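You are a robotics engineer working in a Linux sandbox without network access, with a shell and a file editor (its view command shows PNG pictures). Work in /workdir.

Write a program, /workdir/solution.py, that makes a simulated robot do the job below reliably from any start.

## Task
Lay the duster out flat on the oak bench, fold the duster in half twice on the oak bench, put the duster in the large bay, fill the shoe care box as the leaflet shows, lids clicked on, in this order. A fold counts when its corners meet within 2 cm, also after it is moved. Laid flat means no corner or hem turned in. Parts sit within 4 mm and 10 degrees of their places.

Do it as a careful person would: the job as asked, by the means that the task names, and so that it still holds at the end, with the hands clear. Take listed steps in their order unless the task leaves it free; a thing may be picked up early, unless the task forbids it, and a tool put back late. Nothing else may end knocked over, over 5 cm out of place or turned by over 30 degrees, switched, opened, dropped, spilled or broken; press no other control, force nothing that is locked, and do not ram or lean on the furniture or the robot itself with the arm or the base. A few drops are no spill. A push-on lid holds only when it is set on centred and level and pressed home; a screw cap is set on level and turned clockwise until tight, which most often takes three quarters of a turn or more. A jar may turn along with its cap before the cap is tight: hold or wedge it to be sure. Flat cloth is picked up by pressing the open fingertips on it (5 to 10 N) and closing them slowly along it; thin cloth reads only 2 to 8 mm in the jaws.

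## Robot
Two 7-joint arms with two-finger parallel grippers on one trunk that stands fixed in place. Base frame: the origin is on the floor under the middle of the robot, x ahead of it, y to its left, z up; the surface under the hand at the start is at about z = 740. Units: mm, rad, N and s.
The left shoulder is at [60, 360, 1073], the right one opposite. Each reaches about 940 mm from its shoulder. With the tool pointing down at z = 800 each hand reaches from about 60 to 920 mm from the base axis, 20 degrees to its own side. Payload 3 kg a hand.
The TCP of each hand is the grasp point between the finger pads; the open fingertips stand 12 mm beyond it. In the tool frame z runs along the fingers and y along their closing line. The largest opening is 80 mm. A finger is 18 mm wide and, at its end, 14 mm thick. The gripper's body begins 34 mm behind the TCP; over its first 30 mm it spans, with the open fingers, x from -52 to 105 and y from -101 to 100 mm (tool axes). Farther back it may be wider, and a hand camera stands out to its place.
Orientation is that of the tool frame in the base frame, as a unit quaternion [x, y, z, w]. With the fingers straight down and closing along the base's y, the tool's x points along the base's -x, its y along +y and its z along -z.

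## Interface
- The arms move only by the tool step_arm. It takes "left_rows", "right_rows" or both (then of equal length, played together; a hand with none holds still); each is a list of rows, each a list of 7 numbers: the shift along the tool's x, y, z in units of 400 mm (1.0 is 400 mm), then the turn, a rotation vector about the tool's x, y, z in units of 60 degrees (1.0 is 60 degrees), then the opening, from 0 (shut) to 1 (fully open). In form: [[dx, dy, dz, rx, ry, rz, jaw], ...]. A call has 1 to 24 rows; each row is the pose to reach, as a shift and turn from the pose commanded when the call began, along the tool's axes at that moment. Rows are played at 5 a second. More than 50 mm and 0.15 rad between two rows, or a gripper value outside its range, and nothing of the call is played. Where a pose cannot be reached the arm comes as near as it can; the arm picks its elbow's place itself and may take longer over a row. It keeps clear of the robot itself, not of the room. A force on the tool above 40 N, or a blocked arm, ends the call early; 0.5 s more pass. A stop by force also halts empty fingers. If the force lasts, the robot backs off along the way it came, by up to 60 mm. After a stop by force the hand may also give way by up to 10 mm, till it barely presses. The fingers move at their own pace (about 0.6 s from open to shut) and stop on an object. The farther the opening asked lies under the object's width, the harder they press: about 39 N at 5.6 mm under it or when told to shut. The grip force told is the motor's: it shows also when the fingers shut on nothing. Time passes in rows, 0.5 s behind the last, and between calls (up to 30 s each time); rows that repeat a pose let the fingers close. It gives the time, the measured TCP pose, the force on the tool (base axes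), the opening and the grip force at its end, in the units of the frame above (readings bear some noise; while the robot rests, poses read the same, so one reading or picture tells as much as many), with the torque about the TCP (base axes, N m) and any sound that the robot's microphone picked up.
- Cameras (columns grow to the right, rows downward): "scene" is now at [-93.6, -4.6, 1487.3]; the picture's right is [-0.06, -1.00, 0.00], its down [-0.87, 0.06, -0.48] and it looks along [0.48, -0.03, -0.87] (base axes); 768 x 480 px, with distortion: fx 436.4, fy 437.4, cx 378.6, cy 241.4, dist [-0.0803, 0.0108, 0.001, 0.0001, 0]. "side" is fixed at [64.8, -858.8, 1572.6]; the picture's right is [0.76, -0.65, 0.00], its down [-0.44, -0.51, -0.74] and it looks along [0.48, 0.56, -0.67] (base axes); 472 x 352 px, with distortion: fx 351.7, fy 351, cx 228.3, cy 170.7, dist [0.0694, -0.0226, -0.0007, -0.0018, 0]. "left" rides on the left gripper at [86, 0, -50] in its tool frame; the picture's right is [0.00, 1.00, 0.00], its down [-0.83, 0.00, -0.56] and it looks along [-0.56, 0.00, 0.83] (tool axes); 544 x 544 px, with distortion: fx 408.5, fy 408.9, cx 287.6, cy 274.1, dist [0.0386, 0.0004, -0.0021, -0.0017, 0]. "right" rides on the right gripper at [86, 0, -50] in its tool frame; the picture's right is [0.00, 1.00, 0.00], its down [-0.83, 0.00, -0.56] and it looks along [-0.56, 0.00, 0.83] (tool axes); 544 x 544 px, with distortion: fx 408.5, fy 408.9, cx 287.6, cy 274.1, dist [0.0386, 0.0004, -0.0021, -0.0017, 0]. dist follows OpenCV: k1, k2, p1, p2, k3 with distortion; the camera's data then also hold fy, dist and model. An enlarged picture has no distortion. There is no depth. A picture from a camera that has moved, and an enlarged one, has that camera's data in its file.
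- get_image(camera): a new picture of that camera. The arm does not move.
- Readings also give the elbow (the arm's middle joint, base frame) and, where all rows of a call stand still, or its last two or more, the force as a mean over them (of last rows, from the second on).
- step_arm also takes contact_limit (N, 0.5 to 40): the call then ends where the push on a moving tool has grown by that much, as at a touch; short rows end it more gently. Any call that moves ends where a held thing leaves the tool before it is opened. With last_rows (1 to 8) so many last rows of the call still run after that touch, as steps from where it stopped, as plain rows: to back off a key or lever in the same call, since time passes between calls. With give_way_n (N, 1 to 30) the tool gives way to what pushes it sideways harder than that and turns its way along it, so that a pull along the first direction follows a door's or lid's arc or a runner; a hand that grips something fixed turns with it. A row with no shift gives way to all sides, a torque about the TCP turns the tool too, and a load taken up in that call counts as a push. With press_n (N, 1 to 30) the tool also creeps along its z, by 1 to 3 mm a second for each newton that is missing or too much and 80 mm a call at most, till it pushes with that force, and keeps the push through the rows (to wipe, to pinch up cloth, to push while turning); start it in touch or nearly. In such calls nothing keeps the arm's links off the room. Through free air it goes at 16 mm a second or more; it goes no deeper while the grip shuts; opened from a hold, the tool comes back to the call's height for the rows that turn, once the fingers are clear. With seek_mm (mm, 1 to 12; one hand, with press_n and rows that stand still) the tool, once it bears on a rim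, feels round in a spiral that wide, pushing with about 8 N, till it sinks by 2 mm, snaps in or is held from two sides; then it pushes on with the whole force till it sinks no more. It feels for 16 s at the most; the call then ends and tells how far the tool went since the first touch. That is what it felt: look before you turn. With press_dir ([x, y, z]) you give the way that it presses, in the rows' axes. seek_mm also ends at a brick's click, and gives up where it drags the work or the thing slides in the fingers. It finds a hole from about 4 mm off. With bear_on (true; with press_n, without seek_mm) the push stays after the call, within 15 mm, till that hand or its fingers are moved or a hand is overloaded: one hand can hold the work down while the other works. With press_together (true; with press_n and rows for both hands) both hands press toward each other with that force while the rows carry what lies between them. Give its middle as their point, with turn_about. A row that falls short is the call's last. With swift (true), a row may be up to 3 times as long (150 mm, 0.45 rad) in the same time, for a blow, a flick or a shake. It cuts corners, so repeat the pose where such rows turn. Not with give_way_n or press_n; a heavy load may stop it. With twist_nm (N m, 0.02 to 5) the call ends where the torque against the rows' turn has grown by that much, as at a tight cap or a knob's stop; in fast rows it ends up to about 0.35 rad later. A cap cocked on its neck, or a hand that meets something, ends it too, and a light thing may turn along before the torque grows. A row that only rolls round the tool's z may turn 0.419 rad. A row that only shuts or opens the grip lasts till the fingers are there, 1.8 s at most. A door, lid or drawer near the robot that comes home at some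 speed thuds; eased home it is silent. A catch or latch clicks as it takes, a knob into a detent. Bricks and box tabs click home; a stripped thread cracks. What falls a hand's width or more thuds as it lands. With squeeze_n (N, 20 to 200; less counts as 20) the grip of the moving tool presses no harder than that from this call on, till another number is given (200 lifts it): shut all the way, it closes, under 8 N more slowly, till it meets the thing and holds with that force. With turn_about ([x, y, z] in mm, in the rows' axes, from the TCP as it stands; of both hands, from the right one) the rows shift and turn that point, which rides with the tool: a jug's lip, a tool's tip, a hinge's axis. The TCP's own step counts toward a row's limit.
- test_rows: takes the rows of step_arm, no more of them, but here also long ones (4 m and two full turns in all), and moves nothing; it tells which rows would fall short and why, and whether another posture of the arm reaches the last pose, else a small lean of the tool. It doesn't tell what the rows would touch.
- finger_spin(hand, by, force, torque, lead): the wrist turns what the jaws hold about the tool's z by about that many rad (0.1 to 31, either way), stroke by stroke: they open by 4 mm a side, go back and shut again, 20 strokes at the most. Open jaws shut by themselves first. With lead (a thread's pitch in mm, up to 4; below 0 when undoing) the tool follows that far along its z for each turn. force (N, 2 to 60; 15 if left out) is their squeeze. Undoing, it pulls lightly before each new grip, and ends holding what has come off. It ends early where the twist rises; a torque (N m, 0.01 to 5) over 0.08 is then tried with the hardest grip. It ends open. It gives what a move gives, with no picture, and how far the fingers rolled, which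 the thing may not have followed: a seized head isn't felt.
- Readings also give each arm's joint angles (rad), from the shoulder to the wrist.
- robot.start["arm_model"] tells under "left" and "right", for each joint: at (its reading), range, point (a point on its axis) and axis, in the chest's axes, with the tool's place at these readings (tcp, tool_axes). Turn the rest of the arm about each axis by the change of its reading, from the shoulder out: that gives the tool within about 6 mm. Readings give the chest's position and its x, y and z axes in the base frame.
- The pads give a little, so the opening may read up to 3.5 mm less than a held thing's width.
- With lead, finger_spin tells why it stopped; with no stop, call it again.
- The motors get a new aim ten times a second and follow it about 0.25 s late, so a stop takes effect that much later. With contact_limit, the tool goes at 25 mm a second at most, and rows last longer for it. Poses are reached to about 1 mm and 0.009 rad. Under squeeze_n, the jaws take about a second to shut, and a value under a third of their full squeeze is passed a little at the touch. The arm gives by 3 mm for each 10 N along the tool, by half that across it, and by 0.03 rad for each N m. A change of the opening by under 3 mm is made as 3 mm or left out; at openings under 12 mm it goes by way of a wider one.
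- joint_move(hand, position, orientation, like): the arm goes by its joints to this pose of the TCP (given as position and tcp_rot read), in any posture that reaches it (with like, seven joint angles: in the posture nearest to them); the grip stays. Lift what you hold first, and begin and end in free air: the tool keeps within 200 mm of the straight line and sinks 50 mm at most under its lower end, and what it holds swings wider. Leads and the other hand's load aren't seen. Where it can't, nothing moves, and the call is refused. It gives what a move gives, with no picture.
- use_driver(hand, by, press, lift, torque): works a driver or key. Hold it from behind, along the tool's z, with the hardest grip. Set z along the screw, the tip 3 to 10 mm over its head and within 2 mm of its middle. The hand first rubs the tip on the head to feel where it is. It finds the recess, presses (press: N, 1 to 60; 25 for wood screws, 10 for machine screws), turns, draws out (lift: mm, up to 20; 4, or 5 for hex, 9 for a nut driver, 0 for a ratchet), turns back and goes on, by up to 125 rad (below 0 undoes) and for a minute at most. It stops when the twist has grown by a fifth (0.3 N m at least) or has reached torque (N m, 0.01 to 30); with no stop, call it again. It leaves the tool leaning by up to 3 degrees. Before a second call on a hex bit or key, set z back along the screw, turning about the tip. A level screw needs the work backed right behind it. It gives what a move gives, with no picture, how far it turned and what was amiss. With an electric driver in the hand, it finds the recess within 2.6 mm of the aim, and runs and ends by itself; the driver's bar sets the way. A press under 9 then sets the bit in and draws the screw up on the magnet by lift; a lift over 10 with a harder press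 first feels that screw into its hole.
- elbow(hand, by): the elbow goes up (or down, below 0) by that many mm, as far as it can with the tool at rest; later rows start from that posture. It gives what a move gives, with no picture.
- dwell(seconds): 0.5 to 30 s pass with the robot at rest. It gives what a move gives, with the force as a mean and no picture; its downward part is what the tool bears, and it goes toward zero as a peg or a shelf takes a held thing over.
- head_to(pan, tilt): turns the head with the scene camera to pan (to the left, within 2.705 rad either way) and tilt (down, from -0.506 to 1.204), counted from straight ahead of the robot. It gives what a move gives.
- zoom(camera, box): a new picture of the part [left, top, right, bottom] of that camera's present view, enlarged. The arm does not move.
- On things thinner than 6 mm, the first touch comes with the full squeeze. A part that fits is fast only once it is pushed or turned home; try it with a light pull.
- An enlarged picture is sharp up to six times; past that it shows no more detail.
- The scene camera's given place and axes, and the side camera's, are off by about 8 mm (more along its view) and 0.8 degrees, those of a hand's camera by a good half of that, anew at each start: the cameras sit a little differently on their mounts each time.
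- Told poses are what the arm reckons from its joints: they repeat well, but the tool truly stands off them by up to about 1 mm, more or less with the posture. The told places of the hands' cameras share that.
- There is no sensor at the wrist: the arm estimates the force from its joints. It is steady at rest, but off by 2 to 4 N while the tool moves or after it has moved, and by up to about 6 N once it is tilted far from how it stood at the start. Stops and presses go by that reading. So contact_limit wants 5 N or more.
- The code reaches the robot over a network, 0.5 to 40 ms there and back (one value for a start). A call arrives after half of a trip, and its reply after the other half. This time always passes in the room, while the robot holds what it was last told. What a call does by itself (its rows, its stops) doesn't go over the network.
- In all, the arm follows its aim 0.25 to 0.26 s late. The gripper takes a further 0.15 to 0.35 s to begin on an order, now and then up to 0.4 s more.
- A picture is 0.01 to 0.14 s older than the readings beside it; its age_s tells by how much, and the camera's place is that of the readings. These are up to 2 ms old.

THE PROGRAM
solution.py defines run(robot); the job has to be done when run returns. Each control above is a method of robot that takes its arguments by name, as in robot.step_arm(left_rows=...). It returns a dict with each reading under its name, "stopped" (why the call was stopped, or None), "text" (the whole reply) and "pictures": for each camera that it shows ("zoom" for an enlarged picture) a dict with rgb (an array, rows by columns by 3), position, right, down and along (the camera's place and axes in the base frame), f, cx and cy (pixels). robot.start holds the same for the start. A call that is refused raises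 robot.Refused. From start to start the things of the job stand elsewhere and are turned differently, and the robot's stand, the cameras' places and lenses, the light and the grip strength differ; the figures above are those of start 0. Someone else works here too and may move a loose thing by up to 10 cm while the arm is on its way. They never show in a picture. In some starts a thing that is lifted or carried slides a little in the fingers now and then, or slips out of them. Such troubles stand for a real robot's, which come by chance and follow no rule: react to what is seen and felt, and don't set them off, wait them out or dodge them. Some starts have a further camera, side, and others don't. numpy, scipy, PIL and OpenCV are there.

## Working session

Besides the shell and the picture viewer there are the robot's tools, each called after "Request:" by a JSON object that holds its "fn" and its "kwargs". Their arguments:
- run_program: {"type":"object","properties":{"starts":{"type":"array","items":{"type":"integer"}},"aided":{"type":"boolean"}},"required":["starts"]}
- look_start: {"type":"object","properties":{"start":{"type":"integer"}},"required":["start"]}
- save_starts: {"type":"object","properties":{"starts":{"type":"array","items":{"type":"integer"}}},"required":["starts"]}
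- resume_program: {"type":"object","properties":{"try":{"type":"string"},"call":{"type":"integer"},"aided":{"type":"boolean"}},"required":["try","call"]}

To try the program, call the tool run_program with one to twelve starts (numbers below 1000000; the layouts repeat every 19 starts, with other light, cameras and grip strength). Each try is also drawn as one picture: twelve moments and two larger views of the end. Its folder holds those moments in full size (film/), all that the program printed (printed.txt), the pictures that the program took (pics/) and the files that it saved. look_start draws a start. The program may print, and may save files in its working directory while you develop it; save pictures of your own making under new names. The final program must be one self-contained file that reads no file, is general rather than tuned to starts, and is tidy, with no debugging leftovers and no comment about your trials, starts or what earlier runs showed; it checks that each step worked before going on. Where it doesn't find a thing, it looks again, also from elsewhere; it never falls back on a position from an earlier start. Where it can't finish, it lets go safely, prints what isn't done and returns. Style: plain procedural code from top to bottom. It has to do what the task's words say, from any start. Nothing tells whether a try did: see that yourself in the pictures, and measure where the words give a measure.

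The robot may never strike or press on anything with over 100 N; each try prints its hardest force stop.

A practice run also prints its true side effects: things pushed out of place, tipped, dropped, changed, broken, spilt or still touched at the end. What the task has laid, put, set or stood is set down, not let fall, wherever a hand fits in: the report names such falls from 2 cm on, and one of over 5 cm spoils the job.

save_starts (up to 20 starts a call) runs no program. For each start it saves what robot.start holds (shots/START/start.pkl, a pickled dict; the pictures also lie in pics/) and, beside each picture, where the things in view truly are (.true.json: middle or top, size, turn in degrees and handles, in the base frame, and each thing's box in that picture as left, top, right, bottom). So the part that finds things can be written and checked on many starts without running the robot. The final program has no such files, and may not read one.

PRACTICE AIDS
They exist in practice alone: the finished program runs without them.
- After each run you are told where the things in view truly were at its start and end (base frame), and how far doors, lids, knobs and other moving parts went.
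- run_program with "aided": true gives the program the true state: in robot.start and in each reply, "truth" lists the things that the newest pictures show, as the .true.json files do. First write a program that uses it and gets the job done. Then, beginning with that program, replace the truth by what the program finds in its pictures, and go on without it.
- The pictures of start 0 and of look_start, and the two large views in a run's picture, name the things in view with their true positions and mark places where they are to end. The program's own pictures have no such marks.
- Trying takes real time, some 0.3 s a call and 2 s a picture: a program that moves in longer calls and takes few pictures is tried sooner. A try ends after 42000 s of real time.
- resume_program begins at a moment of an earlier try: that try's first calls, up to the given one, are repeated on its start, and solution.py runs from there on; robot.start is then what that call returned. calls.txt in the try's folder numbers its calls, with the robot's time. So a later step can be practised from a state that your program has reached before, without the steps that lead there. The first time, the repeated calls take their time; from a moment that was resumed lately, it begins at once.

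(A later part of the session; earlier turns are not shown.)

Request:
{"fn": "run_program", "kwargs": {"starts": [475,476,477,478,479,480,481,482,484,486,487,490], "aided": true}}

```text
start 475: the program ran to its end; ended at 647 s after 449 calls; force stops 1, the hardest at 40 N; side effects: none; picture: runs/068_start475/film.png
truly, at the start (base frame, mm): duster middle [439.0, -38.0, 758.0], its own corners [[504.0, -127.0, 757.0], [449.0, -74.0, 741.0], [364.0, -21.0, 741.0], [402.0, -136.0, 746.0]], 27% lying open; oak bench top [645.0, -62.0, 740.0], turned -90.0 degrees; large bay top [488.0, -406.0, 748.0], turned -96.0 degrees; shoe care box middle [550.0, -413.0, 758.0], turned -96.0 degrees; polish tin middle [471.0, 247.0, 755.0], turned -94.0 degrees; polish tin middle [482.0, 397.0, 755.0], turned -94.0 degrees; polish tin middle [476.0, 322.0, 755.0], turned -94.0 degrees; polish dauber middle [692.0, 326.0, 790.0], turned -94.0 degrees; polish dauber middle [697.0, 386.0, 790.0], turned -94.0 degrees; shining brush middle [631.0, 270.0, 763.0], turned -94.0 degrees; polish lid middle [561.0, 315.0, 750.0], turned -94.0 degrees; polish lid middle [556.0, 241.0, 750.0], turned -94.0 degrees; polish lid middle [567.0, 390.0, 750.0], turned -94.0 degrees; shoe care leaflet middle [775.0, -62.0, 873.0], turned -90.0 degrees; polish tray middle [576.0, 314.0, 756.0], turned -94.0 degrees
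truly, at the end (base frame, mm): duster middle [491.0, -405.0, 752.0], its own corners [[430.0, -327.0, 751.0], [426.0, -334.0, 749.0], [425.0, -333.0, 752.0], [427.0, -332.0, 751.0]], 26% lying open; oak bench top [645.0, -62.0, 740.0], turned -90.0 degrees; large bay top [487.0, -406.0, 748.0], turned -96.0 degrees; shoe care box middle [549.0, -412.0, 758.0], turned -96.0 degrees; polish tin middle [627.0, -355.0, 758.0], turned -88.0 degrees; polish tin middle [620.0, -420.0, 758.0], turned -89.0 degrees; polish tin middle [614.0, -486.0, 758.0], turned -89.0 degrees; polish dauber middle [690.0, -343.0, 793.0], turned -84.0 degrees; polish dauber middle [674.0, -509.0, 793.0], turned -84.0 degrees; shining brush middle [683.0, -426.0, 766.0], turned -95.0 degrees; polish lid middle [627.0, -355.0, 767.0], turned -93.0 degrees; polish lid middle [620.0, -420.0, 767.0], turned -88.0 degrees; polish lid middle [614.0, -486.0, 767.0], turned -93.0 degrees; polish tray middle [576.0, 314.0, 756.0], turned -94.0 degrees; yellow t-shirt middle [742.0, 549.0, 772.0], its own corners (two of the hem, then the upper outer ends) [[821.0, 553.0, 741.0], [749.0, 545.0, 741.0], [693.0, 647.0, 741.0], [797.0, 472.0, 741.0]], the middle of its top edge [658.0, 571.0, 745.0], 20% lying open

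start 476: the program ran to its end; ended at 660 s after 453 calls; force stops 0; side effects: none; picture: runs/068_start476/film.png
truly, at the start (base frame, mm): duster middle [539.0, -138.0, 758.0], its own corners [[604.0, -227.0, 757.0], [549.0, -174.0, 741.0], [464.0, -121.0, 741.0], [502.0, -236.0, 746.0]], 27% lying open; oak bench top [745.0, -162.0, 740.0], turned -90.0 degrees; large bay top [546.0, -499.0, 748.0], turned -82.0 degrees; shoe care box middle [608.0, -490.0, 758.0], turned -82.0 degrees; polish tin middle [563.0, 116.0, 755.0], turned -91.0 degrees; polish tin middle [564.0, 266.0, 755.0], turned -91.0 degrees; polish tin middle [564.0, 191.0, 755.0], turned -91.0 degrees; polish dauber middle [779.0, 209.0, 790.0], turned -91.0 degrees; polish dauber middle [779.0, 269.0, 790.0], turned -91.0 degrees; shining brush middle [721.0, 149.0, 763.0], turned -91.0 degrees; polish lid middle [649.0, 190.0, 750.0], turned -91.0 degrees; polish lid middle [648.0, 115.0, 750.0], turned -91.0 degrees; polish lid middle [649.0, 265.0, 750.0], turned -91.0 degrees; polish tray middle [664.0, 190.0, 756.0], turned -91.0 degrees
truly, at the end (base frame, mm): duster middle [549.0, -496.0, 751.0], its own corners [[478.0, -425.0, 749.0], [473.0, -441.0, 749.0], [471.0, -441.0, 753.0], [481.0, -423.0, 751.0]], 27% lying open; oak bench top [745.0, -162.0, 740.0], turned -90.0 degrees; large bay top [546.0, -499.0, 748.0], turned -82.0 degrees; shoe care box middle [608.0, -490.0, 758.0], turned -82.0 degrees; polish tin middle [671.0, -415.0, 758.0], turned -72.0 degrees; polish tin middle [680.0, -481.0, 758.0], turned -72.0 degrees; polish tin middle [690.0, -545.0, 758.0], turned -72.0 degrees; polish dauber middle [730.0, -389.0, 793.0],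 turned -90.0 degrees; polish dauber middle [753.0, -554.0, 793.0], turned -91.0 degrees; shining brush middle [742.0, -471.0, 766.0], turned -81.0 degrees; polish lid middle [671.0, -415.0, 767.0], turned -72.0 degrees; polish lid middle [680.0, -481.0, 767.0], turned -72.0 degrees; polish lid middle [690.0, -545.0, 767.0], turned -71.0 degrees; polish tray middle [664.0, 190.0, 756.0], turned -91.0 degrees

start 477: the program ran to its end; ended at 691 s after 467 calls; force stops 0; side effects: none; picture: runs/068_start477/film.png
truly, at the start (base frame, mm): duster middle [539.0, 62.0, 758.0], its own corners [[604.0, -27.0, 757.0], [549.0, 26.0, 741.0], [464.0, 79.0, 741.0], [502.0, -36.0, 746.0]], 27% lying open; oak bench top [745.0, 38.0, 740.0], turned -90.0 degrees; large bay top [617.0, -260.0, 748.0], turned -98.0 degrees; shoe care box middle [679.0, -268.0, 758.0], turned -98.0 degrees; polish tin middle [560.0, 293.0, 755.0], turned -90.0 degrees; polish tin middle [560.0, 443.0, 755.0], turned -90.0 degrees; polish tin middle [560.0, 368.0, 755.0], turned -90.0 degrees; polish dauber middle [775.0, 388.0, 790.0], turned -90.0 degrees; polish dauber middle [775.0, 448.0, 790.0], turned -90.0 degrees; shining brush middle [718.0, 328.0, 763.0], turned -90.0 degrees; polish lid middle [645.0, 368.0, 750.0], turned -90.0 degrees; polish lid middle [645.0, 293.0, 750.0], turned -90.0 degrees; polish lid middle [645.0, 443.0, 750.0], turned -90.0 degrees; polish tray middle [660.0, 368.0, 756.0], turned -90.0 degrees; shoe care leaflet middle [875.0, 38.0, 873.0], turned -90.0 degrees
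truly, at the end (base frame, mm): duster middle [614.0, -256.0, 753.0], its own corners [[559.0, -167.0, 749.0], [571.0, -181.0, 749.0], [554.0, -184.0, 756.0], [561.0, -166.0, 750.0]], 27% lying open; oak bench top [745.0, 38.0, 740.0], turned -90.0 degrees; large bay top [617.0, -260.0, 748.0], turned -97.0 degrees; shoe care box middle [679.0, -268.0, 758.0], turned -97.0 degrees; polish tin middle [760.0, -212.0, 758.0], turned -86.0 degrees; polish tin middle [751.0, -276.0, 758.0], turned -87.0 degrees; polish tin middle [743.0, -343.0, 758.0], turned -87.0 degrees; polish dauber middle [822.0, -203.0, 793.0], turned -83.0 degrees; polish dauber middle [801.0, -367.0, 793.0], turned -91.0 degrees; shining brush middle [812.0, -284.0, 766.0], turned -98.0 degrees; polish lid middle [760.0, -212.0, 767.0], turned -87.0 degrees; polish lid middle [751.0, -276.0, 767.0], turned -88.0 degrees; polish lid middle [743.0, -343.0, 767.0], turned -83.0 degrees; polish tray middle [660.0, 368.0, 756.0], turned -90.0 degrees

start 478: the program ran to its end; ended at 642 s after 445 calls; force stops 0; side effects: none; picture: runs/068_start478/film.png
truly, at the start (base frame, mm): duster middle [539.0, -38.0, 758.0], its own corners [[604.0, -127.0, 757.0], [549.0, -74.0, 741.0], [464.0, -21.0, 741.0], [502.0, -136.0, 746.0]], 27% lying open; oak bench top [745.0, -62.0, 740.0], turned -90.0 degrees; large bay top [568.0, -354.0, 748.0], turned -105.0 degrees; shoe care box middle [629.0, -371.0, 758.0], turned -105.0 degrees; polish tin middle [574.0, 218.0, 755.0], turned -91.0 degrees; polish tin middle [576.0, 368.0, 755.0], turned -91.0 degrees; polish tin middle [575.0, 293.0, 755.0], turned -91.0 degrees; polish dauber middle [791.0, 310.0, 790.0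], turned -91.0 degrees; polish dauber middle [791.0, 370.0, 790.0], turned -91.0 degrees; shining brush middle [733.0, 251.0, 763.0], turned -91.0 degrees; polish lid middle [660.0, 292.0, 750.0], turned -91.0 degrees; polish lid middle [659.0, 217.0, 750.0], turned -91.0 degrees; polish lid middle [661.0, 367.0, 750.0], turned -91.0 degrees; polish tray middle [675.0, 291.0, 756.0], turned -91.0 degrees; shoe care leaflet middle [875.0, -62.0, 873.0], turned -90.0 degrees
truly, at the end (base frame, mm): duster middle [573.0, -356.0, 754.0], its own corners [[516.0, -270.0, 749.0], [542.0, -275.0, 749.0], [537.0, -276.0, 757.0], [538.0, -259.0, 750.0]], 27% lying open; oak bench top [745.0, -62.0, 740.0], turned -90.0 degrees; large bay top [569.0, -355.0, 748.0], turned -105.0 degrees; shoe care box middle [629.0, -371.0, 758.0], turned -105.0 degrees; polish tin middle [717.0, -327.0, 758.0], turned -99.0 degrees; polish tin middle [698.0, -390.0, 758.0], turned -95.0 degrees; polish tin middle [683.0, -454.0, 758.0], turned -94.0 degrees; polish dauber middle [782.0, -326.0, 793.0], turned -90.0 degrees; polish dauber middle [737.0, -487.0, 793.0], turned -90.0 degrees; shining brush middle [760.0, -408.0, 766.0], turned -105.0 degrees; polish lid middle [717.0, -327.0, 767.0], turned -95.0 degrees; polish lid middle [698.0, -390.0, 767.0], turned -94.0 degrees; polish lid middle [683.0, -454.0, 767.0], turned -90.0 degrees; polish tray middle [675.0, 291.0, 756.0], turned -91.0 degrees

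start 479: the program ran to its end; ended at 763 s after 545 calls; force stops 1, the hardest at 40 N; side effects: none; picture: runs/068_start479/film.png
truly, at the start (base frame, mm): duster middle [489.0, 12.0, 758.0], its own corners [[554.0, -77.0, 757.0], [499.0, -24.0, 741.0], [414.0, 29.0, 741.0], [452.0, -86.0, 746.0]], 27% lying open; oak bench top [695.0, -12.0, 740.0], turned -90.0 degrees; large bay top [536.0, -343.0, 748.0], turned -97.0 degrees; shoe care box middle [598.0, -350.0, 758.0], turned -97.0 degrees; polish tin middle [510.0, 244.0, 755.0], turned -90.0 degrees; polish tin middle [510.0, 394.0, 755.0], turned -90.0 degrees; polish tin middle [510.0, 319.0, 755.0], turned -90.0 degrees; polish dauber middle [725.0, 338.0, 790.0], turned -90.0 degrees; polish dauber middle [725.0, 398.0, 790.0], turned -90.0 degrees; shining brush middle [668.0, 278.0, 763.0], turned -90.0 degrees; polish lid middle [595.0, 318.0, 750.0], turned -90.0 degrees; polish lid middle [595.0, 243.0, 750.0], turned -90.0 degrees; polish lid middle [595.0, 393.0, 750.0], turned -90.0 degrees; polish tray middle [610.0, 318.0, 756.0], turned -90.0 degrees; shoe care leaflet middle [825.0, -12.0, 873.0], turned -90.0 degrees
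truly, at the end (base frame, mm): duster middle [542.0, -338.0, 752.0], its own corners [[486.0, -263.0, 751.0], [489.0, -264.0, 749.0], [478.0, -266.0, 749.0], [507.0, -239.0, 762.0]], 29% lying open; oak bench top [695.0, -12.0, 740.0], turned -90.0 degrees; large bay top [537.0, -344.0, 748.0], turned -99.0 degrees; shoe care box middle [598.0, -353.0, 758.0], turned -99.0 degrees; polish tin middle [680.0, -298.0, 758.0], turned -89.0 degrees; polish tin middle [669.0, -364.0, 758.0], turned -93.0 degrees; polish tin middle [661.0, -429.0, 758.0], turned -98.0 degrees; polish dauber middle [743.0, -291.0, 793.0], turned -59.0 degrees; polish dauber middle [718.0, -456.0, 793.0], turned -85.0 degrees; shining brush middle [731.0, -372.0, 766.0], turned -98.0 degrees; polish lid middle [680.0, -298.0, 767.0], turned -88.0 degrees; polish lid middle [669.0, -364.0, 767.0], turned -90.0 degrees; polish lid middle [661.0, -429.0, 767.0], turned -85.0 degrees; polish tray middle [609.0, 318.0, 756.0], turned -90.0 degrees

start 480: the program ran to its end; ended at 652 s after 517 calls; force stops 1, the hardest at 40 N; side effects: none; picture: runs/068_start480/film.png
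truly, at the start (base frame, mm): duster middle [489.0, 62.0, 758.0], its own corners [[554.0, -27.0, 757.0], [499.0, 26.0, 741.0], [414.0, 79.0, 741.0], [452.0, -36.0, 746.0]], 27% lying open; oak bench top [695.0, 38.0, 740.0], turned -90.0 degrees; large bay top [540.0, -303.0, 748.0], turned -97.0 degrees; shoe care box middle [602.0, -311.0, 758.0], turned -97.0 degrees; polish tin middle [507.0, 316.0, 755.0], turned -95.0 degrees; polish tin middle [520.0, 466.0, 755.0], turned -95.0 degrees; polish tin middle [513.0, 391.0, 755.0], turned -95.0 degrees; polish dauber middle [729.0, 392.0, 790.0], turned -95.0 degrees; polish dauber middle [734.0, 452.0, 790.0], turned -95.0 degrees; shining brush middle [667.0, 338.0, 763.0], turned -95.0 degrees; polish lid middle [598.0, 384.0, 750.0], turned -95.0 degrees; polish lid middle [591.0, 309.0, 750.0], turned -95.0 degrees; polish lid middle [605.0, 458.0, 750.0], turned -95.0 degrees; polish tray middle [613.0, 382.0, 756.0], turned -95.0 degrees; shoe care leaflet middle [825.0, 38.0, 873.0], turned -90.0 degrees
truly, at the end (base frame, mm): duster middle [538.0, -288.0, 752.0], its own corners [[477.0, -206.0, 751.0], [480.0, -212.0, 749.0], [450.0, -258.0, 772.0], [486.0, -204.0, 755.0]], 30% lying open; oak bench top [695.0, 38.0, 740.0], turned -90.0 degrees; large bay top [540.0, -303.0, 748.0], turned -97.0 degrees; shoe care box middle [602.0, -311.0, 758.0], turned -97.0 degrees; polish tin middle [683.0, -255.0, 758.0], turned -92.0 degrees; polish tin middle [674.0, -321.0, 759.0], turned -92.0 degrees; polish tin middle [665.0, -385.0, 759.0], turned -91.0 degrees; polish dauber middle [729.0, 392.0, 790.0], turned -95.0 degrees; polish dauber middle [734.0, 452.0, 790.0], turned -95.0 degrees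; shining brush middle [667.0, 338.0, 763.0], turned -95.0 degrees; polish lid middle [683.0, -255.0, 767.0], turned -104.0 degrees; polish lid middle [599.0, 58.0, 745.0], turned -71.0 degrees; polish lid middle [605.0, 458.0, 750.0], turned -95.0 degrees; polish tray middle [613.0, 382.0, 756.0], turned -95.0 degrees

start 481: the program ran to its end; ended at 239 s after 160 calls; force stops 0; side effects: none; picture: runs/068_start481/film.png
truly, at the start (base frame, mm): duster middle [439.0, 12.0, 758.0], its own corners [[504.0, -77.0, 757.0], [449.0, -24.0, 741.0], [364.0, 29.0, 741.0], [402.0, -86.0, 746.0]], 27% lying open; oak bench top [645.0, -12.0, 740.0], turned -90.0 degrees; large bay top [481.0, -314.0, 748.0], turned -121.0 degrees; shoe care box middle [535.0, -346.0, 758.0], turned -121.0 degrees; polish tin middle [474.0, 269.0, 755.0], turned -90.0 degrees; polish tin middle [473.0, 419.0, 755.0], turned -90.0 degrees; polish tin middle [473.0, 344.0, 755.0], turned -90.0 degrees; polish dauber middle [688.0, 366.0, 790.0], turned -90.0 degrees; polish dauber middle [688.0, 426.0, 790.0], turned -90.0 degrees; shining brush middle [632.0, 305.0, 763.0], turned -90.0 degrees; polish lid middle [558.0, 344.0, 750.0], turned -90.0 degrees; polish lid middle [559.0, 269.0, 750.0], turned -90.0 degrees; polish lid middle [558.0, 419.0, 750.0], turned -90.0 degrees; polish tray middle [573.0, 345.0, 756.0], turned -90.0 degrees; shoe care leaflet middle [775.0, -12.0, 873.0], turned -90.0 degrees; yellow t-shirt middle [742.0, 599.0, 772.0], its own corners (two of the hem, then the upper outer ends) [[821.0, 603.0, 741.0], [749.0, 595.0, 741.0], [693.0, 698.0, 741.0], [796.0, 522.0, 741.0]], the middle of its top edge [658.0, 622.0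, 745.0], 20% lying open
truly, at the end (base frame, mm): duster middle [474.0, 57.0, 744.0], its own corners [[530.0, -116.0, 741.0], [359.0, 35.0, 747.0], [538.0, 238.0, 748.0], [374.0, 25.0, 758.0]], 49% lying open; oak bench top [645.0, -12.0, 740.0], turned -90.0 degrees; large bay top [481.0, -314.0, 748.0], turned -121.0 degrees; shoe care box middle [535.0, -346.0, 758.0], turned -121.0 degrees; polish tin middle [474.0, 269.0, 755.0], turned -90.0 degrees; polish tin middle [473.0, 419.0, 755.0], turned -90.0 degrees; polish tin middle [473.0, 344.0, 755.0], turned -90.0 degrees; polish dauber middle [688.0, 366.0, 790.0], turned -90.0 degrees; polish dauber middle [688.0, 426.0, 790.0], turned -90.0 degrees; shining brush middle [632.0, 305.0, 763.0], turned -90.0 degrees; polish lid middle [558.0, 344.0, 750.0], turned -90.0 degrees; polish lid middle [559.0, 269.0, 750.0], turned -90.0 degrees; polish lid middle [558.0, 419.0, 750.0], turned -90.0 degrees; polish tray middle [573.0, 345.0, 756.0], turned -90.0 degrees; yellow t-shirt middle [742.0, 599.0, 772.0], its own corners (two of the hem, then the upper outer ends) [[821.0, 603.0, 741.0], [749.0, 595.0, 741.0], [693.0, 698.0, 741.0], [796.0, 522.0, 741.0]], the middle of its top edge [658.0, 622.0, 745.0], 20% lying open

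start 482: the program ran to its end; ended at 684 s after 492 calls; force stops 1, the hardest at 40 N; side effects: none; picture: runs/068_start482/film.png
truly, at the start (base frame, mm): duster middle [439.0, -38.0, 758.0], its own corners [[504.0, -127.0, 757.0], [449.0, -74.0, 741.0], [364.0, -21.0, 741.0], [402.0, -136.0, 746.0]], 27% lying open; oak bench top [645.0, -62.0, 740.0], turned -90.0 degrees; large bay top [466.0, -317.0, 748.0], turned -117.0 degrees; shoe care box middle [522.0, -345.0, 758.0], turned -117.0 degrees; polish tin middle [493.0, 231.0, 755.0], turned -91.0 degrees; polish tin middle [494.0, 381.0, 755.0], turned -91.0 degrees; polish tin middle [493.0, 306.0, 755.0], turned -91.0 degrees; polish dauber middle [709.0, 324.0, 790.0], turned -91.0 degrees; polish dauber middle [709.0, 384.0, 790.0], turned -91.0 degrees; shining brush middle [651.0, 264.0, 763.0], turned -91.0 degrees; polish lid middle [578.0, 305.0, 750.0], turned -91.0 degrees; polish lid middle [578.0, 230.0, 750.0], turned -91.0 degrees; polish lid middle [579.0, 380.0, 750.0], turned -91.0 degrees; polish tray middle [593.0, 305.0, 756.0], turned -91.0 degrees; shoe care leaflet middle [781.0, -58.0, 873.0], turned -90.0 degrees
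truly, at the end (base frame, mm): duster middle [467.0, -310.0, 752.0], its own corners [[447.0, -210.0, 751.0], [440.0, -221.0, 749.0], [436.0, -219.0, 755.0], [447.0, -213.0, 752.0]], 27% lying open; oak bench top [645.0, -62.0, 740.0], turned -90.0 degrees; large bay top [466.0, -316.0, 748.0], turned -117.0 degrees; shoe care box middle [522.0, -344.0, 758.0], turned -117.0 degrees; polish tin middle [615.0, -317.0, 758.0], turned -103.0 degrees; polish tin middle [585.0, -376.0, 758.0], turned -112.0 degrees; polish tin middle [556.0, -435.0, 758.0], turned -108.0 degrees; polish dauber middle [679.0, -331.0, 793.0], turned -75.0 degrees; polish dauber middle [604.0, -478.0, 793.0], turned -93.0 degrees; shining brush middle [642.0, -404.0, 766.0], turned -117.0 degrees; polish lid middle [615.0, -317.0, 767.0], turned -119.0 degrees; polish lid middle [585.0, -376.0, 767.0], turned -121.0 degrees; polish lid middle [556.0, -435.0, 767.0], turned -107.0 degrees; polish tray middle [593.0, 305.0, 756.0], turned -91.0 degrees; yellow t-shirt middle [742.0, 549.0, 772.0], its own corners (two of the hem, then the upper outer ends) [[821.0, 553.0, 741.0], [749.0, 545.0, 741.0], [693.0, 648.0, 741.0], [796.0, 472.0, 741.0]], the middle of its top edge [658.0, 572.0, 745.0], 20% lying open

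start 484: the program ran to its end; ended at 734 s after 507 calls; force stops 0; side effects: none; picture: runs/068_start484/film.png
truly, at the start (base frame, mm): duster middle [489.0, 62.0, 758.0], its own corners [[554.0, -27.0, 757.0], [499.0, 26.0, 741.0], [414.0, 79.0, 741.0], [452.0, -36.0, 746.0]], 27% lying open; oak bench top [695.0, 38.0, 740.0], turned -90.0 degrees; large bay top [555.0, -264.0, 748.0], turned -121.0 degrees; shoe care box middle [609.0, -296.0, 758.0], turned -121.0 degrees; polish tin middle [538.0, 334.0, 755.0], turned -93.0 degrees; polish tin middle [546.0, 484.0, 755.0], turned -93.0 degrees; polish tin middle [542.0, 409.0, 755.0], turned -93.0 degrees; polish dauber middle [758.0, 418.0, 790.0], turned -93.0 degrees; polish dauber middle [761.0, 478.0, 790.0], turned -93.0 degrees; shining brush middle [698.0, 361.0, 763.0], turned -93.0 degrees; polish lid middle [627.0, 405.0, 750.0], turned -93.0 degrees; polish lid middle [623.0, 330.0, 750.0], turned -93.0 degrees; polish lid middle [631.0, 480.0, 750.0], turned -93.0 degrees; polish tray middle [642.0, 404.0, 756.0], turned -93.0 degrees; shoe care leaflet middle [835.0, 43.0, 873.0], turned -90.0 degrees
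truly, at the end (base frame, mm): duster middle [555.0, -267.0, 752.0], its own corners [[530.0, -172.0, 750.0], [531.0, -175.0, 749.0], [525.0, -173.0, 756.0], [530.0, -171.0, 752.0]], 27% lying open; oak bench top [695.0, 38.0, 740.0], turned -90.0 degrees; large bay top [554.0, -268.0, 748.0], turned -122.0 degrees; shoe care box middle [607.0, -301.0, 758.0], turned -122.0 degrees; polish tin middle [703.0, -282.0, 758.0], turned -115.0 degrees; polish tin middle [668.0, -338.0, 758.0], turned -125.0 degrees; polish tin middle [633.0, -394.0, 758.0], turned -142.0 degrees; polish dauber middle [765.0, -301.0, 793.0], turned -88.0 degrees; polish dauber middle [677.0, -442.0, 793.0], turned -93.0 degrees; shining brush middle [721.0, -372.0, 766.0], turned -122.0 degrees; polish lid middle [703.0, -282.0, 767.0], turned -119.0 degrees; polish lid middle [668.0, -338.0, 767.0], turned -124.0 degrees; polish lid middle [633.0, -394.0, 767.0], turned -118.0 degrees; polish tray middle [642.0, 404.0, 756.0], turned -93.0 degrees

start 486: the program ran to its end; ended at 754 s after 525 calls; force stops 1, the hardest at 40 N; side effects: none; picture: runs/068_start486/film.png
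truly, at the start (base frame, mm): duster middle [439.0, -88.0, 758.0], its own corners [[504.0, -177.0, 757.0], [449.0, -124.0, 741.0], [364.0, -71.0, 741.0], [402.0, -186.0, 746.0]], 27% lying open; oak bench top [645.0, -112.0, 740.0], turned -90.0 degrees; large bay top [478.0, -354.0, 748.0], turned -117.0 degrees; shoe care box middle [534.0, -382.0, 758.0], turned -117.0 degrees; polish tin middle [478.0, 170.0, 755.0], turned -87.0 degrees; polish tin middle [470.0, 319.0, 755.0], turned -87.0 degrees; polish tin middle [474.0, 245.0, 755.0], turned -87.0 degrees; polish dauber middle [688.0, 276.0, 790.0], turned -87.0 degrees; polish dauber middle [685.0, 336.0, 790.0], turned -87.0 degrees; shining brush middle [634.0, 213.0, 763.0], turned -87.0 degrees; polish lid middle [559.0, 249.0, 750.0], turned -87.0 degrees; polish lid middle [563.0, 174.0, 750.0], turned -87.0 degrees; polish lid middle [555.0, 324.0, 750.0], turned -87.0 degrees; polish tray middle [574.0, 250.0, 756.0], turned -87.0 degrees; shoe care leaflet middle [775.0, -112.0, 873.0], turned -90.0 degrees; yellow t-shirt middle [742.0, 499.0, 772.0], its own corners (two of the hem, then the upper outer ends) [[821.0, 503.0, 741.0], [749.0, 495.0, 741.0], [693.0, 598.0, 741.0], [797.0, 422.0, 741.0]], the middle of its top edge [658.0, 522.0, 745.0], 20% lying open
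truly, at the end (base frame, mm): duster middle [481.0, -344.0, 752.0], its own corners [[466.0, -242.0, 751.0], [453.0, -252.0, 749.0], [407.0, -283.0, 773.0], [454.0, -249.0, 750.0]], 30% lying open; oak bench top [645.0, -112.0, 740.0], turned -90.0 degrees; large bay top [479.0, -354.0, 748.0], turned -117.0 degrees; shoe care box middle [535.0, -383.0, 758.0], turned -117.0 degrees; polish tin middle [630.0, -357.0, 758.0], turned -102.0 degrees; polish tin middle [600.0, -415.0, 758.0], turned -109.0 degrees; polish tin middle [569.0, -476.0, 758.0], turned -103.0 degrees; polish dauber middle [692.0, -370.0, 793.0], turned -81.0 degrees; polish dauber middle [616.0, -518.0, 793.0], turned -80.0 degrees; shining brush middle [656.0, -444.0, 766.0], turned -117.0 degrees; polish lid middle [630.0, -357.0, 767.0], turned -102.0 degrees; polish lid middle [600.0, -415.0, 767.0], turned -118.0 degrees; polish lid middle [569.0, -476.0, 767.0], turned -103.0 degrees; polish tray middle [574.0, 250.0, 756.0], turned -87.0 degrees; yellow t-shirt middle [742.0, 499.0, 772.0], its own corners (two of the hem, then the upper outer ends) [[821.0, 503.0, 741.0], [749.0, 495.0, 741.0], [693.0, 598.0, 741.0], [797.0, 422.0, 741.0]], the middle of its top edge [658.0, 522.0, 745.0], 20% lying open; shoe care leaflet middle [775.0, -112.0, 873.0], turned -90.0 degrees

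start 487: the program ran to its end; ended at 670 s after 475 calls; force stops 2, the hardest at 40 N; side effects: none; picture: runs/068_start487/film.png
truly, at the start (base frame, mm): duster middle [439.0, -138.0, 758.0], its own corners [[504.0, -227.0, 757.0], [449.0, -174.0, 741.0], [364.0, -121.0, 741.0], [402.0, -236.0, 746.0]], 27% lying open; oak bench top [645.0, -162.0, 740.0], turned -90.0 degrees; large bay top [458.0, -450.0, 748.0], turned -115.0 degrees; shoe care box middle [515.0, -475.0, 758.0], turned -115.0 degrees; polish tin middle [458.0, 122.0, 755.0], turned -94.0 degrees; polish tin middle [469.0, 272.0, 755.0], turned -94.0 degrees; polish tin middle [464.0, 197.0, 755.0], turned -94.0 degrees; polish dauber middle [680.0, 201.0, 790.0], turned -94.0 degrees; polish dauber middle [684.0, 261.0, 790.0], turned -94.0 degrees; shining brush middle [618.0, 145.0, 763.0], turned -94.0 degrees; polish lid middle [549.0, 190.0, 750.0], turned -94.0 degrees; polish lid middle [543.0, 116.0, 750.0], turned -94.0 degrees; polish lid middle [554.0, 265.0, 750.0], turned -94.0 degrees; polish tray middle [563.0, 189.0, 756.0], turned -94.0 degrees; shoe care leaflet middle [788.0, -174.0, 873.0], turned -92.0 degrees
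truly, at the end (base frame, mm): duster middle [461.0, -457.0, 752.0], its own corners [[431.0, -363.0, 752.0], [433.0, -364.0, 749.0], [418.0, -376.0, 752.0], [432.0, -364.0, 754.0]], 26% lying open; oak bench top [645.0, -162.0, 740.0], turned -90.0 degrees; large bay top [458.0, -449.0, 748.0], turned -115.0 degrees; shoe care box middle [515.0, -475.0, 758.0], turned -115.0 degrees; polish tin middle [609.0, -445.0, 758.0], turned -112.0 degrees; polish tin middle [579.0, -504.0, 758.0], turned -104.0 degrees; polish tin middle [554.0, -565.0, 758.0], turned -109.0 degrees; polish dauber middle [671.0, -455.0, 793.0], turned -92.0 degrees; polish dauber middle [603.0, -606.0, 793.0], turned -94.0 degrees; shining brush middle [636.0, -531.0, 766.0], turned -115.0 degrees; polish lid middle [609.0, -445.0, 767.0], turned -109.0 degrees; polish lid middle [579.0, -504.0, 767.0], turned -112.0 degrees; polish lid middle [554.0, -565.0, 767.0], turned -112.0 degrees; yellow t-shirt middle [742.0, 449.0, 772.0], its own corners (two of the hem, then the upper outer ends) [[821.0, 453.0, 741.0], [749.0, 445.0, 741.0], [693.0, 548.0, 741.0], [797.0, 372.0, 741.0]], the middle of its top edge [658.0, 472.0, 745.0], 20% lying open; polish tray middle [564.0, 189.0, 756.0], turned -94.0 degrees; shoe care leaflet middle [788.0, -174.0, 873.0], turned -92.0 degrees

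start 490: the program ran to its end; ended at 648 s after 448 calls; force stops 0; side effects: none; picture: runs/068_start490/film.png
truly, at the start (base frame, mm): duster middle [589.0, 12.0, 758.0], its own corners [[654.0, -77.0, 757.0], [599.0, -23.0, 741.0], [514.0, 29.0, 741.0], [552.0, -86.0, 746.0]], 27% lying open; oak bench top [795.0, -12.0, 740.0], turned -90.0 degrees; large bay top [605.0, -251.0, 748.0], turned -112.0 degrees; shoe care box middle [664.0, -274.0, 758.0], turned -112.0 degrees; polish tin middle [608.0, 295.0, 755.0], turned -98.0 degrees; polish tin middle [629.0, 443.0, 755.0], turned -98.0 degrees; polish tin middle [619.0, 369.0, 755.0], turned -98.0 degrees; polish dauber middle [835.0, 359.0, 790.0], turned -98.0 degrees; polish dauber middle [843.0, 418.0, 790.0], turned -98.0 degrees; shining brush middle [770.0, 307.0, 763.0], turned -98.0 degrees; polish lid middle [703.0, 357.0, 750.0], turned -98.0 degrees; polish lid middle [692.0, 283.0, 750.0], turned -98.0 degrees; polish lid middle [713.0, 431.0, 750.0], turned -98.0 degrees; polish tray middle [718.0, 355.0, 756.0], turned -98.0 degrees; shoe care leaflet middle [936.0, -15.0, 873.0], turned -90.0 degrees
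truly, at the end (base frame, mm): duster middle [607.0, -248.0, 753.0], its own corners [[578.0, -149.0, 749.0], [575.0, -163.0, 749.0], [563.0, -163.0, 754.0], [582.0, -151.0, 751.0]], 27% lying open; oak bench top [795.0, -12.0, 740.0], turned -90.0 degrees; large bay top [605.0, -251.0, 748.0], turned -112.0 degrees; shoe care box middle [663.0, -274.0, 758.0], turned -112.0 degrees; polish tin middle [755.0, -239.0, 758.0], turned -108.0 degrees; polish tin middle [730.0, -299.0, 758.0], turned -109.0 degrees; polish tin middle [707.0, -361.0, 758.0], turned -109.0 degrees; polish dauber middle [818.0, -246.0, 793.0], turned -115.0 degrees; polish dauber middle [756.0, -400.0, 793.0], turned -98.0 degrees; shining brush middle [788.0, -322.0, 766.0], turned -111.0 degrees; polish lid middle [755.0, -239.0, 767.0], turned -107.0 degrees; polish lid middle [730.0, -299.0, 767.0], turned -109.0 degrees; polish lid middle [707.0, -361.0, 767.0], turned -109.0 degrees; polish tray middle [718.0, 355.0, 756.0], turned -98.0 degrees
```

```bash
cd /workdir && python3 tmp/f5.py 068 | head -13 | cut -c1-190; grep -h -c "" runs/068_start*/log.txt | tr '\n' ' '; echo; grep "trouble\|PRINT\|LOST\|search\|Traceback\|40 N\|force" runs/068_start*/log.txt | sed 's/runs.068_start//; s/.log.txt//' | cut -c1-175 | head -90
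```

```text
475 L [-1, 8, 11] R [-3, 1, 1] e 1.2 yaw 0 open ('3.7', '4.1') | bench 20 [[-18, -8], [-8, -5], [-6, -1]] skew -1.0 | bay 8 [[11, 5], [2, 1], [1, -2]] 4.1
476 L [-5, 3, 13] R [-5, -2, 1] e 1.2 yaw 0 open ('4.6', '4.6') | bench 26 [[-20, -9], [-1, 0], [2, 4]] skew -6.5 | bay 21 [[5, 2], [-14, -9], [0, -1]] 4.9
477 L [0, 11, 12] R [-1, 11, 5] e 2.4 yaw 1 open ('3.7', '4.5') | bench 25 [[-11, 15], [10, 7], [7, -2]] skew 5.0 | bay 20 [[-1, -1], [-28, -10], [-6, 4]] 2.2
478 L [3, 27, 13] R [10, 6, 5] e 5.0 yaw 1 open ('4.5', '4.5') | bench 29 [[2, 27], [14, 24], [24, 15]] skew -6.0 | bay 26 [[0, -1], [-14, -2], [-8, 3]] 2.2
479 L [3, 11, 14] R [2, -3, 0] e 1.6 yaw 1 open ('3.5', '4.2') | bench 34 [[-1, 2], [9, -4], [31, 13]] skew -3.5 | bay 42 [[0, 1], [-13, -4], [-5, 5]] 2.2
480 L [4, 13, 13] R [1, -1, 1] e 1.1 yaw 0 open ('3.6', '4.5') | bench 14 [[-7, 3], [-3, 2], [6, 7]] skew -3.0 | bay 67 [[1, 1], [-52, -22], [-3, 2]] 6.3
482 L [-2, 6, 11] R [-2, -2, 1] e 2.3 yaw 0 open ('4.0', '4.5') | bench 15 [[-15, -1], [-5, -3], [-7, 0]] skew 1.0 | bay 15 [[2, 0], [-8, -2], [4, 1]] 2.1
484 L [5, 12, 12] R [0, 0, 5] e 2.6 yaw 0 open ('4.1', '4.1') | bench 12 [[-6, 2], [-5, -4], [2, 2]] skew 2.0 | bay 9 [[4, 0], [2, 0], [-1, -3]] 5.4
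486 L [2, 10, 12] R [-1, -2, 1] e 2.1 yaw 1 open ('4.1', '4.1') | bench 21 [[-18, -10], [-11, -10], [-11, -8]] skew 4.0 | bay 75 [[3, 3], [-52, -24], [-1, 1]] 3.7
487 L [3, 12, 12] R [2, 1, 2] e 2.8 yaw 0 open ('4.1', '4.6') | bench 7 [[-1, 3], [-3, -2], [2, 0]] skew 2.5 | bay 19 [[1, -1], [-14, -4], [-2, 1]] 3.5
490 L [-1, 6, 13] R [-4, 0, 1] e 1.7 yaw 0 open ('3.9', '4.1') | bench 15 [[-14, 6], [-6, -6], [-2, 1]] skew 5.5 | bay 23 [[0, -4], [-13, -3], [2, 3]] 4.3
rows 1 Lx Ly Rx Ry; cols Tx Ty Bx By 2x 2y
[[ 9.9   4.27 20.16 -9.59 35.49  6.68]
223 219 225 219 277 272 48 246 246 257 228 218 
475:333|474   TEXT heard: snap / stopped in row 6 (right hand): the force on the tool passed its limit at 40 N (the readings are from after the stop); the commanded pose is no
475:449|647 PRINT All done.
476:453|660 PRINT All done.
477:467|691 PRINT All done.
478:445|642 PRINT All done.
479:214|304 LOST [tin,cream] [552.9,161.5,807.7] 19.8
479:220|308 search [tin,cream] [552.9,161.5,761.0,0.11] [] []
479:222|310 search [tin,cream] [552.9,161.5,761.0,0.11] [[0.55,tin,[546.1,220.5,761.0,0.00]]] [true-est [-8.1,-3.5,17.0] tilt 14]
479:229|318   TEXT stopped in row 1 (left hand): the force on the tool passed its limit at 40 N (the readings are from after the stop); the commanded pose is now the measured 
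479:236|322 search [tin,cream] [535.0,217.5,775.0,0.00] [[0.81,tin,[538.4,231.5,766.0,0.00]]] [true-est [0.64,1.5,0.00] tilt 0]
479:391|544 LOST [brush,brown] [619.1,-109.1,823.1] 26.2
479:397|549 search [brush,brown] [619.1,-109.1,777.0,87.2] [[0.70,brush,[600.2,-44.7,777.0,-83.2]]] [true-est [-0.23,-0.34,0.00] tilt 0]
479:435|599 search [brush,brown] [590.9,27.7,777.0,-97.1] [[0.67,brush,[595.4,25.1,777.0,-95.6]]] [true-est [-4.4,1.9,0.00] tilt 0]
479:545|763 PRINT All done.
480:285|417 LOST [lid,brown] [586.9,39.5,804.0] 9.0
480:291|422 search [lid,brown] [586.9,39.5,750.0,-0.05] [] []
480:293|425 search [lid,brown] [586.9,39.5,750.0,-0.05] [] []
480:295|428 search [lid,brown] [586.9,39.5,750.0,-0.05] [[0.86,lid,[597.3,56.8,750.0,0.00]]] [true-est [1.7,1.2,0.00] tilt 0]
480:297|431   TEXT right hand out of reach, approached as far as the arm can: row 8 (row 8: the arm would meet the other arm; short by 18.0 mm and 0.017 rad) / stopped in row 
480:297|431 trouble a hand ran into something
480:308|441 search [lid,brown] [597.3,56.8,750.0,0.00] [] []
480:310|442 search [lid,brown] [597.3,56.8,750.0,0.00] [] []
480:312|445 search [lid,brown] [597.3,56.8,750.0,0.00] [[0.83,lid,[597.2,56.7,750.0,0.00]]] [true-est [1.8,1.3,0.00] tilt 0]
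480:315|449 trouble the right hand does not get where it should
480:326|458 search [lid,brown] [597.2,56.7,750.0,0.00] [] []
480:328|460 search [lid,brown] [597.2,56.7,750.0,0.00] [] []
480:330|463 search [lid,brown] [597.2,56.7,750.0,0.00] [[0.84,lid,[597.4,57.0,750.0,0.00]]] [true-est [1.6,1.0,0.00] tilt 0]
480:335|468 trouble the right hand does not get where it should
480:346|479 search [lid,brown] [597.4,57.0,750.0,0.00] [] []
480:348|480 search [lid,brown] [597.4,57.0,750.0,0.00] [] []
480:350|483 search [lid,brown] [597.4,57.0,750.0,0.00] [[0.85,lid,[597.4,57.1,750.0,0.00]]] [true-est [1.6,0.91,0.00] tilt 0]
480:355|488 trouble the right hand does not get where it should
480:366|499 search [lid,brown] [597.4,57.1,750.0,0.00] [] []
480:368|501 search [lid,brown] [597.4,57.1,750.0,0.00] [] []
480:370|504 search [lid,brown] [597.4,57.1,750.0,0.00] [[0.84,lid,[597.3,56.9,750.0,0.00]]] [true-est [1.7,1.1,0.00] tilt 0]
480:375|511 trouble the right hand does not get where it should
480:386|521 search [lid,brown] [597.3,56.9,750.0,0.00] [] []
480:388|523 search [lid,brown] [597.3,56.9,750.0,0.00] [] []
480:390|526 search [lid,brown] [597.3,56.9,750.0,0.00] [[0.84,lid,[597.3,56.7,750.0,0.00]]] [true-est [1.7,1.3,0.00] tilt 0]
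480:395|531 trouble the right hand does not get where it should
480:406|542 search [lid,brown] [597.3,56.7,750.0,0.00] [] []
480:408|544 search [lid,brown] [597.3,56.7,750.0,0.00] [] []
480:410|547 search [lid,brown] [597.3,56.7,750.0,0.00] [[0.85,lid,[597.9,56.9,750.0,0.00]]] [true-est [1.1,1.1,0.00] tilt 0]
480:415|552 trouble the right hand does not get where it should
480:426|563 search [lid,brown] [597.9,56.9,750.0,0.00] [] []
480:428|564 search [lid,brown] [597.9,56.9,750.0,0.00] [] []
480:430|567 search [lid,brown] [597.9,56.9,750.0,0.00] [[0.83,lid,[597.4,56.5,750.0,0.00]]] [true-est [1.6,1.5,0.00] tilt 0]
480:435|572 trouble the right hand does not get where it should
480:446|583 search [lid,brown] [597.4,56.5,750.0,0.00] [] []
480:448|585 search [lid,brown] [597.4,56.5,750.0,0.00] [] []
480:450|587 search [lid,brown] [597.4,56.5,750.0,0.00] [[0.84,lid,[597.6,56.4,750.0,0.00]]] [true-est [1.4,1.6,0.00] tilt 0]
480:455|592 trouble the right hand does not get where it should
480:466|603 search [lid,brown] [597.6,56.4,750.0,0.00] [] []
480:468|605 search [lid,brown] [597.6,56.4,750.0,0.00] [] []
480:470|608 search [lid,brown] [597.6,56.4,750.0,0.00] [[0.84,lid,[597.3,56.7,750.0,0.00]]] [true-est [1.7,1.3,0.00] tilt 0]
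480:475|613 trouble the right hand does not get where it should
480:486|622 search [lid,brown] [597.3,56.7,750.0,0.00] [] []
480:488|623 search [lid,brown] [597.3,56.7,750.0,0.00] [] []
480:490|626 search [lid,brown] [597.3,56.7,750.0,0.00] [[0.84,lid,[597.4,56.8,750.0,0.00]]] [true-est [1.6,1.2,0.00] tilt 0]
480:495|631 trouble the right hand does not get where it should
480:506|640 search [lid,brown] [597.4,56.8,750.0,0.00] [] []
480:508|642 search [lid,brown] [597.4,56.8,750.0,0.00] [] []
480:510|645 search [lid,brown] [597.4,56.8,750.0,0.00] [[0.84,lid,[597.6,56.6,750.0,0.00]]] [true-est [1.4,1.4,0.00] tilt 0]
480:510|645 PRINT Stopped: the brown lid does not go into its place
480:516|652 PRINT Not done: the brown lid, the cream lid, the brown brush, the cream dauber, the black dauber
481:154|233 PRINT Stopped: the duster does not lie flat
481:160|239 PRINT Not done: laying the duster flat, folding it, putting it in the bay, the black tin, the brown tin, the cream tin, the black lid, the brown lid, the cream lid
482:65|94   TEXT stopped in row 1 (left hand): the force on the tool passed its limit at 40 N (the readings are from after the stop); the commanded pose is now the measured on
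482:168|246 LOST [tin,black] [556.3,-149.3,807.2] 0.00
482:174|250 search [tin,black] [556.3,-149.3,761.0,-8.9] [[0.88,tin,[551.0,-90.5,761.0,0.00]]] [true-est [1.0,-1.5,0.00] tilt 0]
482:283|395 search [lid,black] [547.2,15.2,750.0,0.00] [[0.86,lid,[569.7,-33.0,750.0,0.00]]] [true-est [0.28,-0.98,0.00] tilt 0]
482:324|453 LOST [lid,brown] [537.8,-220.0,804.0] 37.4
482:330|457 search [lid,brown] [537.8,-220.0,750.0,-11.2] [[0.91,lid,[530.2,-163.2,750.0,0.00]]] [true-est [-0.25,-0.84,0.00] tilt 0]
482:492|684 PRINT All done.
484:244|380 search [tin,cream] [600.9,42.5,761.0,-20.5] [[0.83,tin,[594.6,43.1,761.0,0.00]]] [true-est [1.4,-2.1,0.00] tilt 0]
484:413|609 search [brush,brown] [598.8,40.4,777.0,58.1] [[0.63,brush,[606.2,42.7,777.0,54.1]]] [true-est [-1.2,0.27,0.00] tilt 0]
484:507|734 PRINT All done.
486:65|96   TEXT stopped in row 1 (left hand): the force on the tool passed its limit at 40 N (the readings are from after the stop); the commanded pose is now the measured on
486:328|468 search [lid,brown] [539.0,-44.1,750.0,-16.1] [[0.88,lid,[538.3,-42.7,750.0,0.00]]] [true-est [-0.34,-1.3,0.00] tilt 0]
486:433|611 search [brush,brown] [540.4,-43.0,777.0,62.9] [[0.77,brush,[539.9,-42.9,777.0,63.6]]] [true-est [-0.88,-1.1,0.00] tilt 0]
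486:525|754 PRINT All done.
487:44|59   TEXT stopped in row 4 (right hand): the force on the tool passed its limit at 40 N (the readings are from after the stop); the commanded pose is now the measured o
487:362|516   TEXT heard: snap / stopped in row 6 (right hand): the force on the tool passed its limit at 40 N (the readings are from after the stop); the commanded pose is no
487:475|670 PRINT All done.
490:448|648 PRINT All done.
```

```bash
cd /workdir
for k in 475 476 477 478 479 480 482 484 486 487 490; do echo "$k $(grep -h ' F open\|guess\|FOLD1' runs/068_start$k/log.txt | head -6 | sed 's/^[0-9|]* //; s/F open //; s/top //; s/bottom /b/; s/guess /g/; s/left/l/; s/right/r/; s/FOLD1 //; s/,-*0\.00\]/]/' | sed 's/\[\[.*//' | tr '\n' ' ')"; done; cat tmp/f3.py; sed -n 14,48p runs/068_start481/log.txt | cut -c1-170
```

```text
475 gl [0.36,-1.3] gr [-3.4,-5.1] l [20,6,17] b[38,7,2] r [27,-15,2] b[28,-14,1] L[-8,-1,11] R[0,-3,1][742,741]  L[-1,8,11] R[-3,1,1][742,741]  
476 gl [-5.1,6.3] gr [8.1,4.4] l [19,1,19] b[33,7,1] r [28,-22,2] b[26,-18,1] L[-2,-6,13] R[2,-5,1][741,741]  L[-6,2,13] R[-5,-1,0][741,741]  
477 gl [-6.8,0.01] gr [-1.2,-3.3] l [16,9,18] b[38,9,3] r [16,-11,6] b[24,-14,1] L[-11,0,11] R[-6,2,6][742,741]  L[0,11,11] R[0,11,5][742,741]  
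478 gl None gr [3.8,-4.0] l [16,11,19] b[47,8,1] r [20,-9,6] b[26,-21,1] L[-28,4,13] R[-5,11,5][741,741]  L[3,27,13] R[10,6,5][741,741]  
479 gl [-0.22,-0.34] gr [1.6,-3.4] l [15,14,19] b[36,10,1] r [27,-16,1] b[25,-19,1] L[-11,4,13] R[3,2,0][741,741]  L[3,11,14] R[2,-3,0][741,741]  
480 gl [-6.8,3.0] gr [4.4,-4.4] l [18,11,17] b[40,7,1] r [36,-16,2] b[34,-17,1] L[-14,4,13] R[2,1,1][741,741]  L[4,13,13] R[1,-1,1][741,741]  
482 gl [-3.4,2.9] gr [5.4,-2.1] l [18,5,20] b[36,7,2] r [27,-22,2] b[26,-20,1] L[-6,-1,11] R[1,-2,1][742,741]  L[-2,6,11] R[-2,-2,1][742,741]  
484 gl [-4.4,3.5] gr [1.3,2.5] l [14,12,18] b[36,6,1] r [27,-16,6] b[27,-16,1] L[-11,6,12] R[0,0,5][741,741]  L[5,12,12] R[0,0,5][741,741]  
486 gl [-1.4,1.6] gr [-3.0,-3.6] l [17,9,18] b[35,6,1] r [28,-17,2] b[27,-17,1] L[-9,2,12] R[1,-1,1][741,741]  L[2,10,12] R[-1,-2,1][741,741]  
487 gl [-8.0,-1.5] gr [1.6,-6.5] l [16,15,18] b[37,13,1] r [30,-9,20] b[37,-12,1] L[-11,3,12] R[0,2,2][741,741]  L[3,11,12] R[2,1,2][741,741]  
490 gl [0.56,1.1] gr [5.7,-4.5] l [18,4,19] b[34,4,1] r [28,-21,2] b[28,-18,1] L[-5,-1,13] R[0,-3,1][741,741]  L[-1,6,13] R[-4,0,1][741,741]  
import sys, re, glob, pickle, numpy as np, cv2
sys.path.insert(0, 'dev')
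from off import *
out = []
for a in sys.argv[1:]:
    d = glob.glob('runs/06[3-9]_start' + a)[0]
    t = open(d + '/log.txt').read()
    n = re.findall(r'(\d+)\|\d+ FOLD1', t)[0]
    k = pickle.load(open(glob.glob(d + '/my_%03ds.pkl' % int(n))[0], 'rb'))
    c = np.array([x for x in k['truth'] if x['name'] == 'duster'][0]['own_corners'], float)
    m = c.mean(0)
    pts = plane(m[0] - 175, m[0] + 35, m[1] - 175, m[1] + 175, 743, 0.6)
    uv = project(k, pts).astype(np.float32)
    im = cv2.remap(k['rgb'], uv[..., 0], uv[..., 1], cv2.INTER_CUBIC)
    im = np.ascontiguousarray(im)
    cv2.putText(im, a, (5, 20), 0, 0.7, (0, 0, 0), 2)
    out.append(cv2.resize(im, (out[0].shape[1], out[0].shape[0])) if out else im)
rows = [np.hstack(out[i:i + 2]) for i in range(0, len(out), 2)]
cv2.imwrite('tmp/m.png', np.vstack(rows)[..., ::-1])
28|36 spot dauber [65,62]
28|36 found [536.4,-346.8,740.0,-30.4] [black,brown,cream] [black,cream] {('tin', 'black'): [473.9, 270.1, 765.7, 0.0], ('tin', 'brown'): [472.8, 419.2, 765.9, 0.0], ('ti
28|36 edge 248.0 [681.0,-11.0,740.0] [553.0,40.0,740.0] VARIANT 6
32|47 corner tip [10.8,147.7,106.5,-151.3] [1.9,137.8] [499.4,-64.0,762.0] true-est [c0[5,-13,-5]]
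36|56 pinched [[left,[490.8,-58.4,755.9],3.3]]
42|63 corner tip [1.6,106.7,57.5,156.4] [1.5,106.4] [440.7,-88.3,742.0] true-est [c3[-2,1,-1]]
45|66 pinched [[right,[441.7,-69.9,754.8],6.3]]
48|74 span 257.4
59|90 OPEN 0.77 [[611,180,741],[447,141,741],[293,-29,746],[575,-95,741]] None
59|90 OPEN 0.77 [[611,180,741],[447,141,741],[293,-29,746],[575,-95,741]] None
63|96 corner tip [0.70,129.6,76.4,-178.3] [2.1,130.1] [575.3,-94.5,742.5] true-est [c3[0,-1,-1]]
66|100 pinched [[left,[569.4,-86.3,753.3],2.4]]
74|109 corner tip [0.14,64.6,19.6,108.4] [1.5,65.3] [420.2,-101.7,743.9] true-est [c2[-1,0,0]]
77|114 pinched [[right,[431.6,-87.8,755.0],2.1]]
80|121 span 228.8
91|137 OPEN 0.82 [[300,104,747],[278,-63,742],[568,-87,748],[568,142,760]] [[294,253,298,230],13,-2]
91|137 OPEN 0.82 [[300,104,747],[278,-63,742],[568,-87,748],[568,142,760]] [[289,250,297,225],13,-2]
95|143 corner tip [2.3,128.7,77.5,174.9] [2.1,131.3] [569.5,-83.7,746.1] true-est [c2[-1,-3,2]]
98|147 pinched [[left,[562.9,-75.5,753.4],1.8]]
104|155 corner tip [1.8,62.9,23.8,104.1] [2.7,61.7] [411.0,-86.5,742.0] true-est [c1[0,2,-1]]
107|160 pinched [[right,[421.9,-72.0,754.7],2.4]]
110|167 span 235.1
121|184 OPEN 0.89 [[284,-85,741],[568,-88,741],[582,143,754],[315,163,755]] [[293,262,299,271],10,-3]
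121|184 OPEN 0.89 [[284,-85,741],[568,-88,741],[582,143,754],[315,163,755]] [[291,259,296,267],10,-3]
125|187 corner tip [3.1,224.2,178.9,-90.0] [5.8,-136.1] [584.6,173.4,756.7] true-est [c2[-3,-30,-3]]
128|192 pinched [[left,[577.4,165.4,754.2],2.1]]
136|201 corner tip [2.0,59.9,14.2,106.8] [2.5,59.2] [440.8,3.0,742.0] true-est [c0[-2,1,-1]]
139|206 pinched [[right,[452.8,16.5,754.7],1.5]]
142|214 span 292.0
151|233 untwisted right [-0.01,-0.27,-0.03,2.3,-0.01,1.1,-0.03]
154|233 OPEN 0.49 [[530,-116,741],[359,35,747],[538,238,748],[374,25,758]] None
154|233 OPEN 0.49 [[530,-116,741],[359,35,747],[538,238,748],[374,25,758]] None
154|233 PRINT Stopped: the duster does not lie flat
160|239 PRINT Not done: laying the duster flat, folding it, putting it in the bay, the black tin, the brown tin, the cream tin, the black lid, the brown lid, the cream li
160|239 END real 1760.5
```

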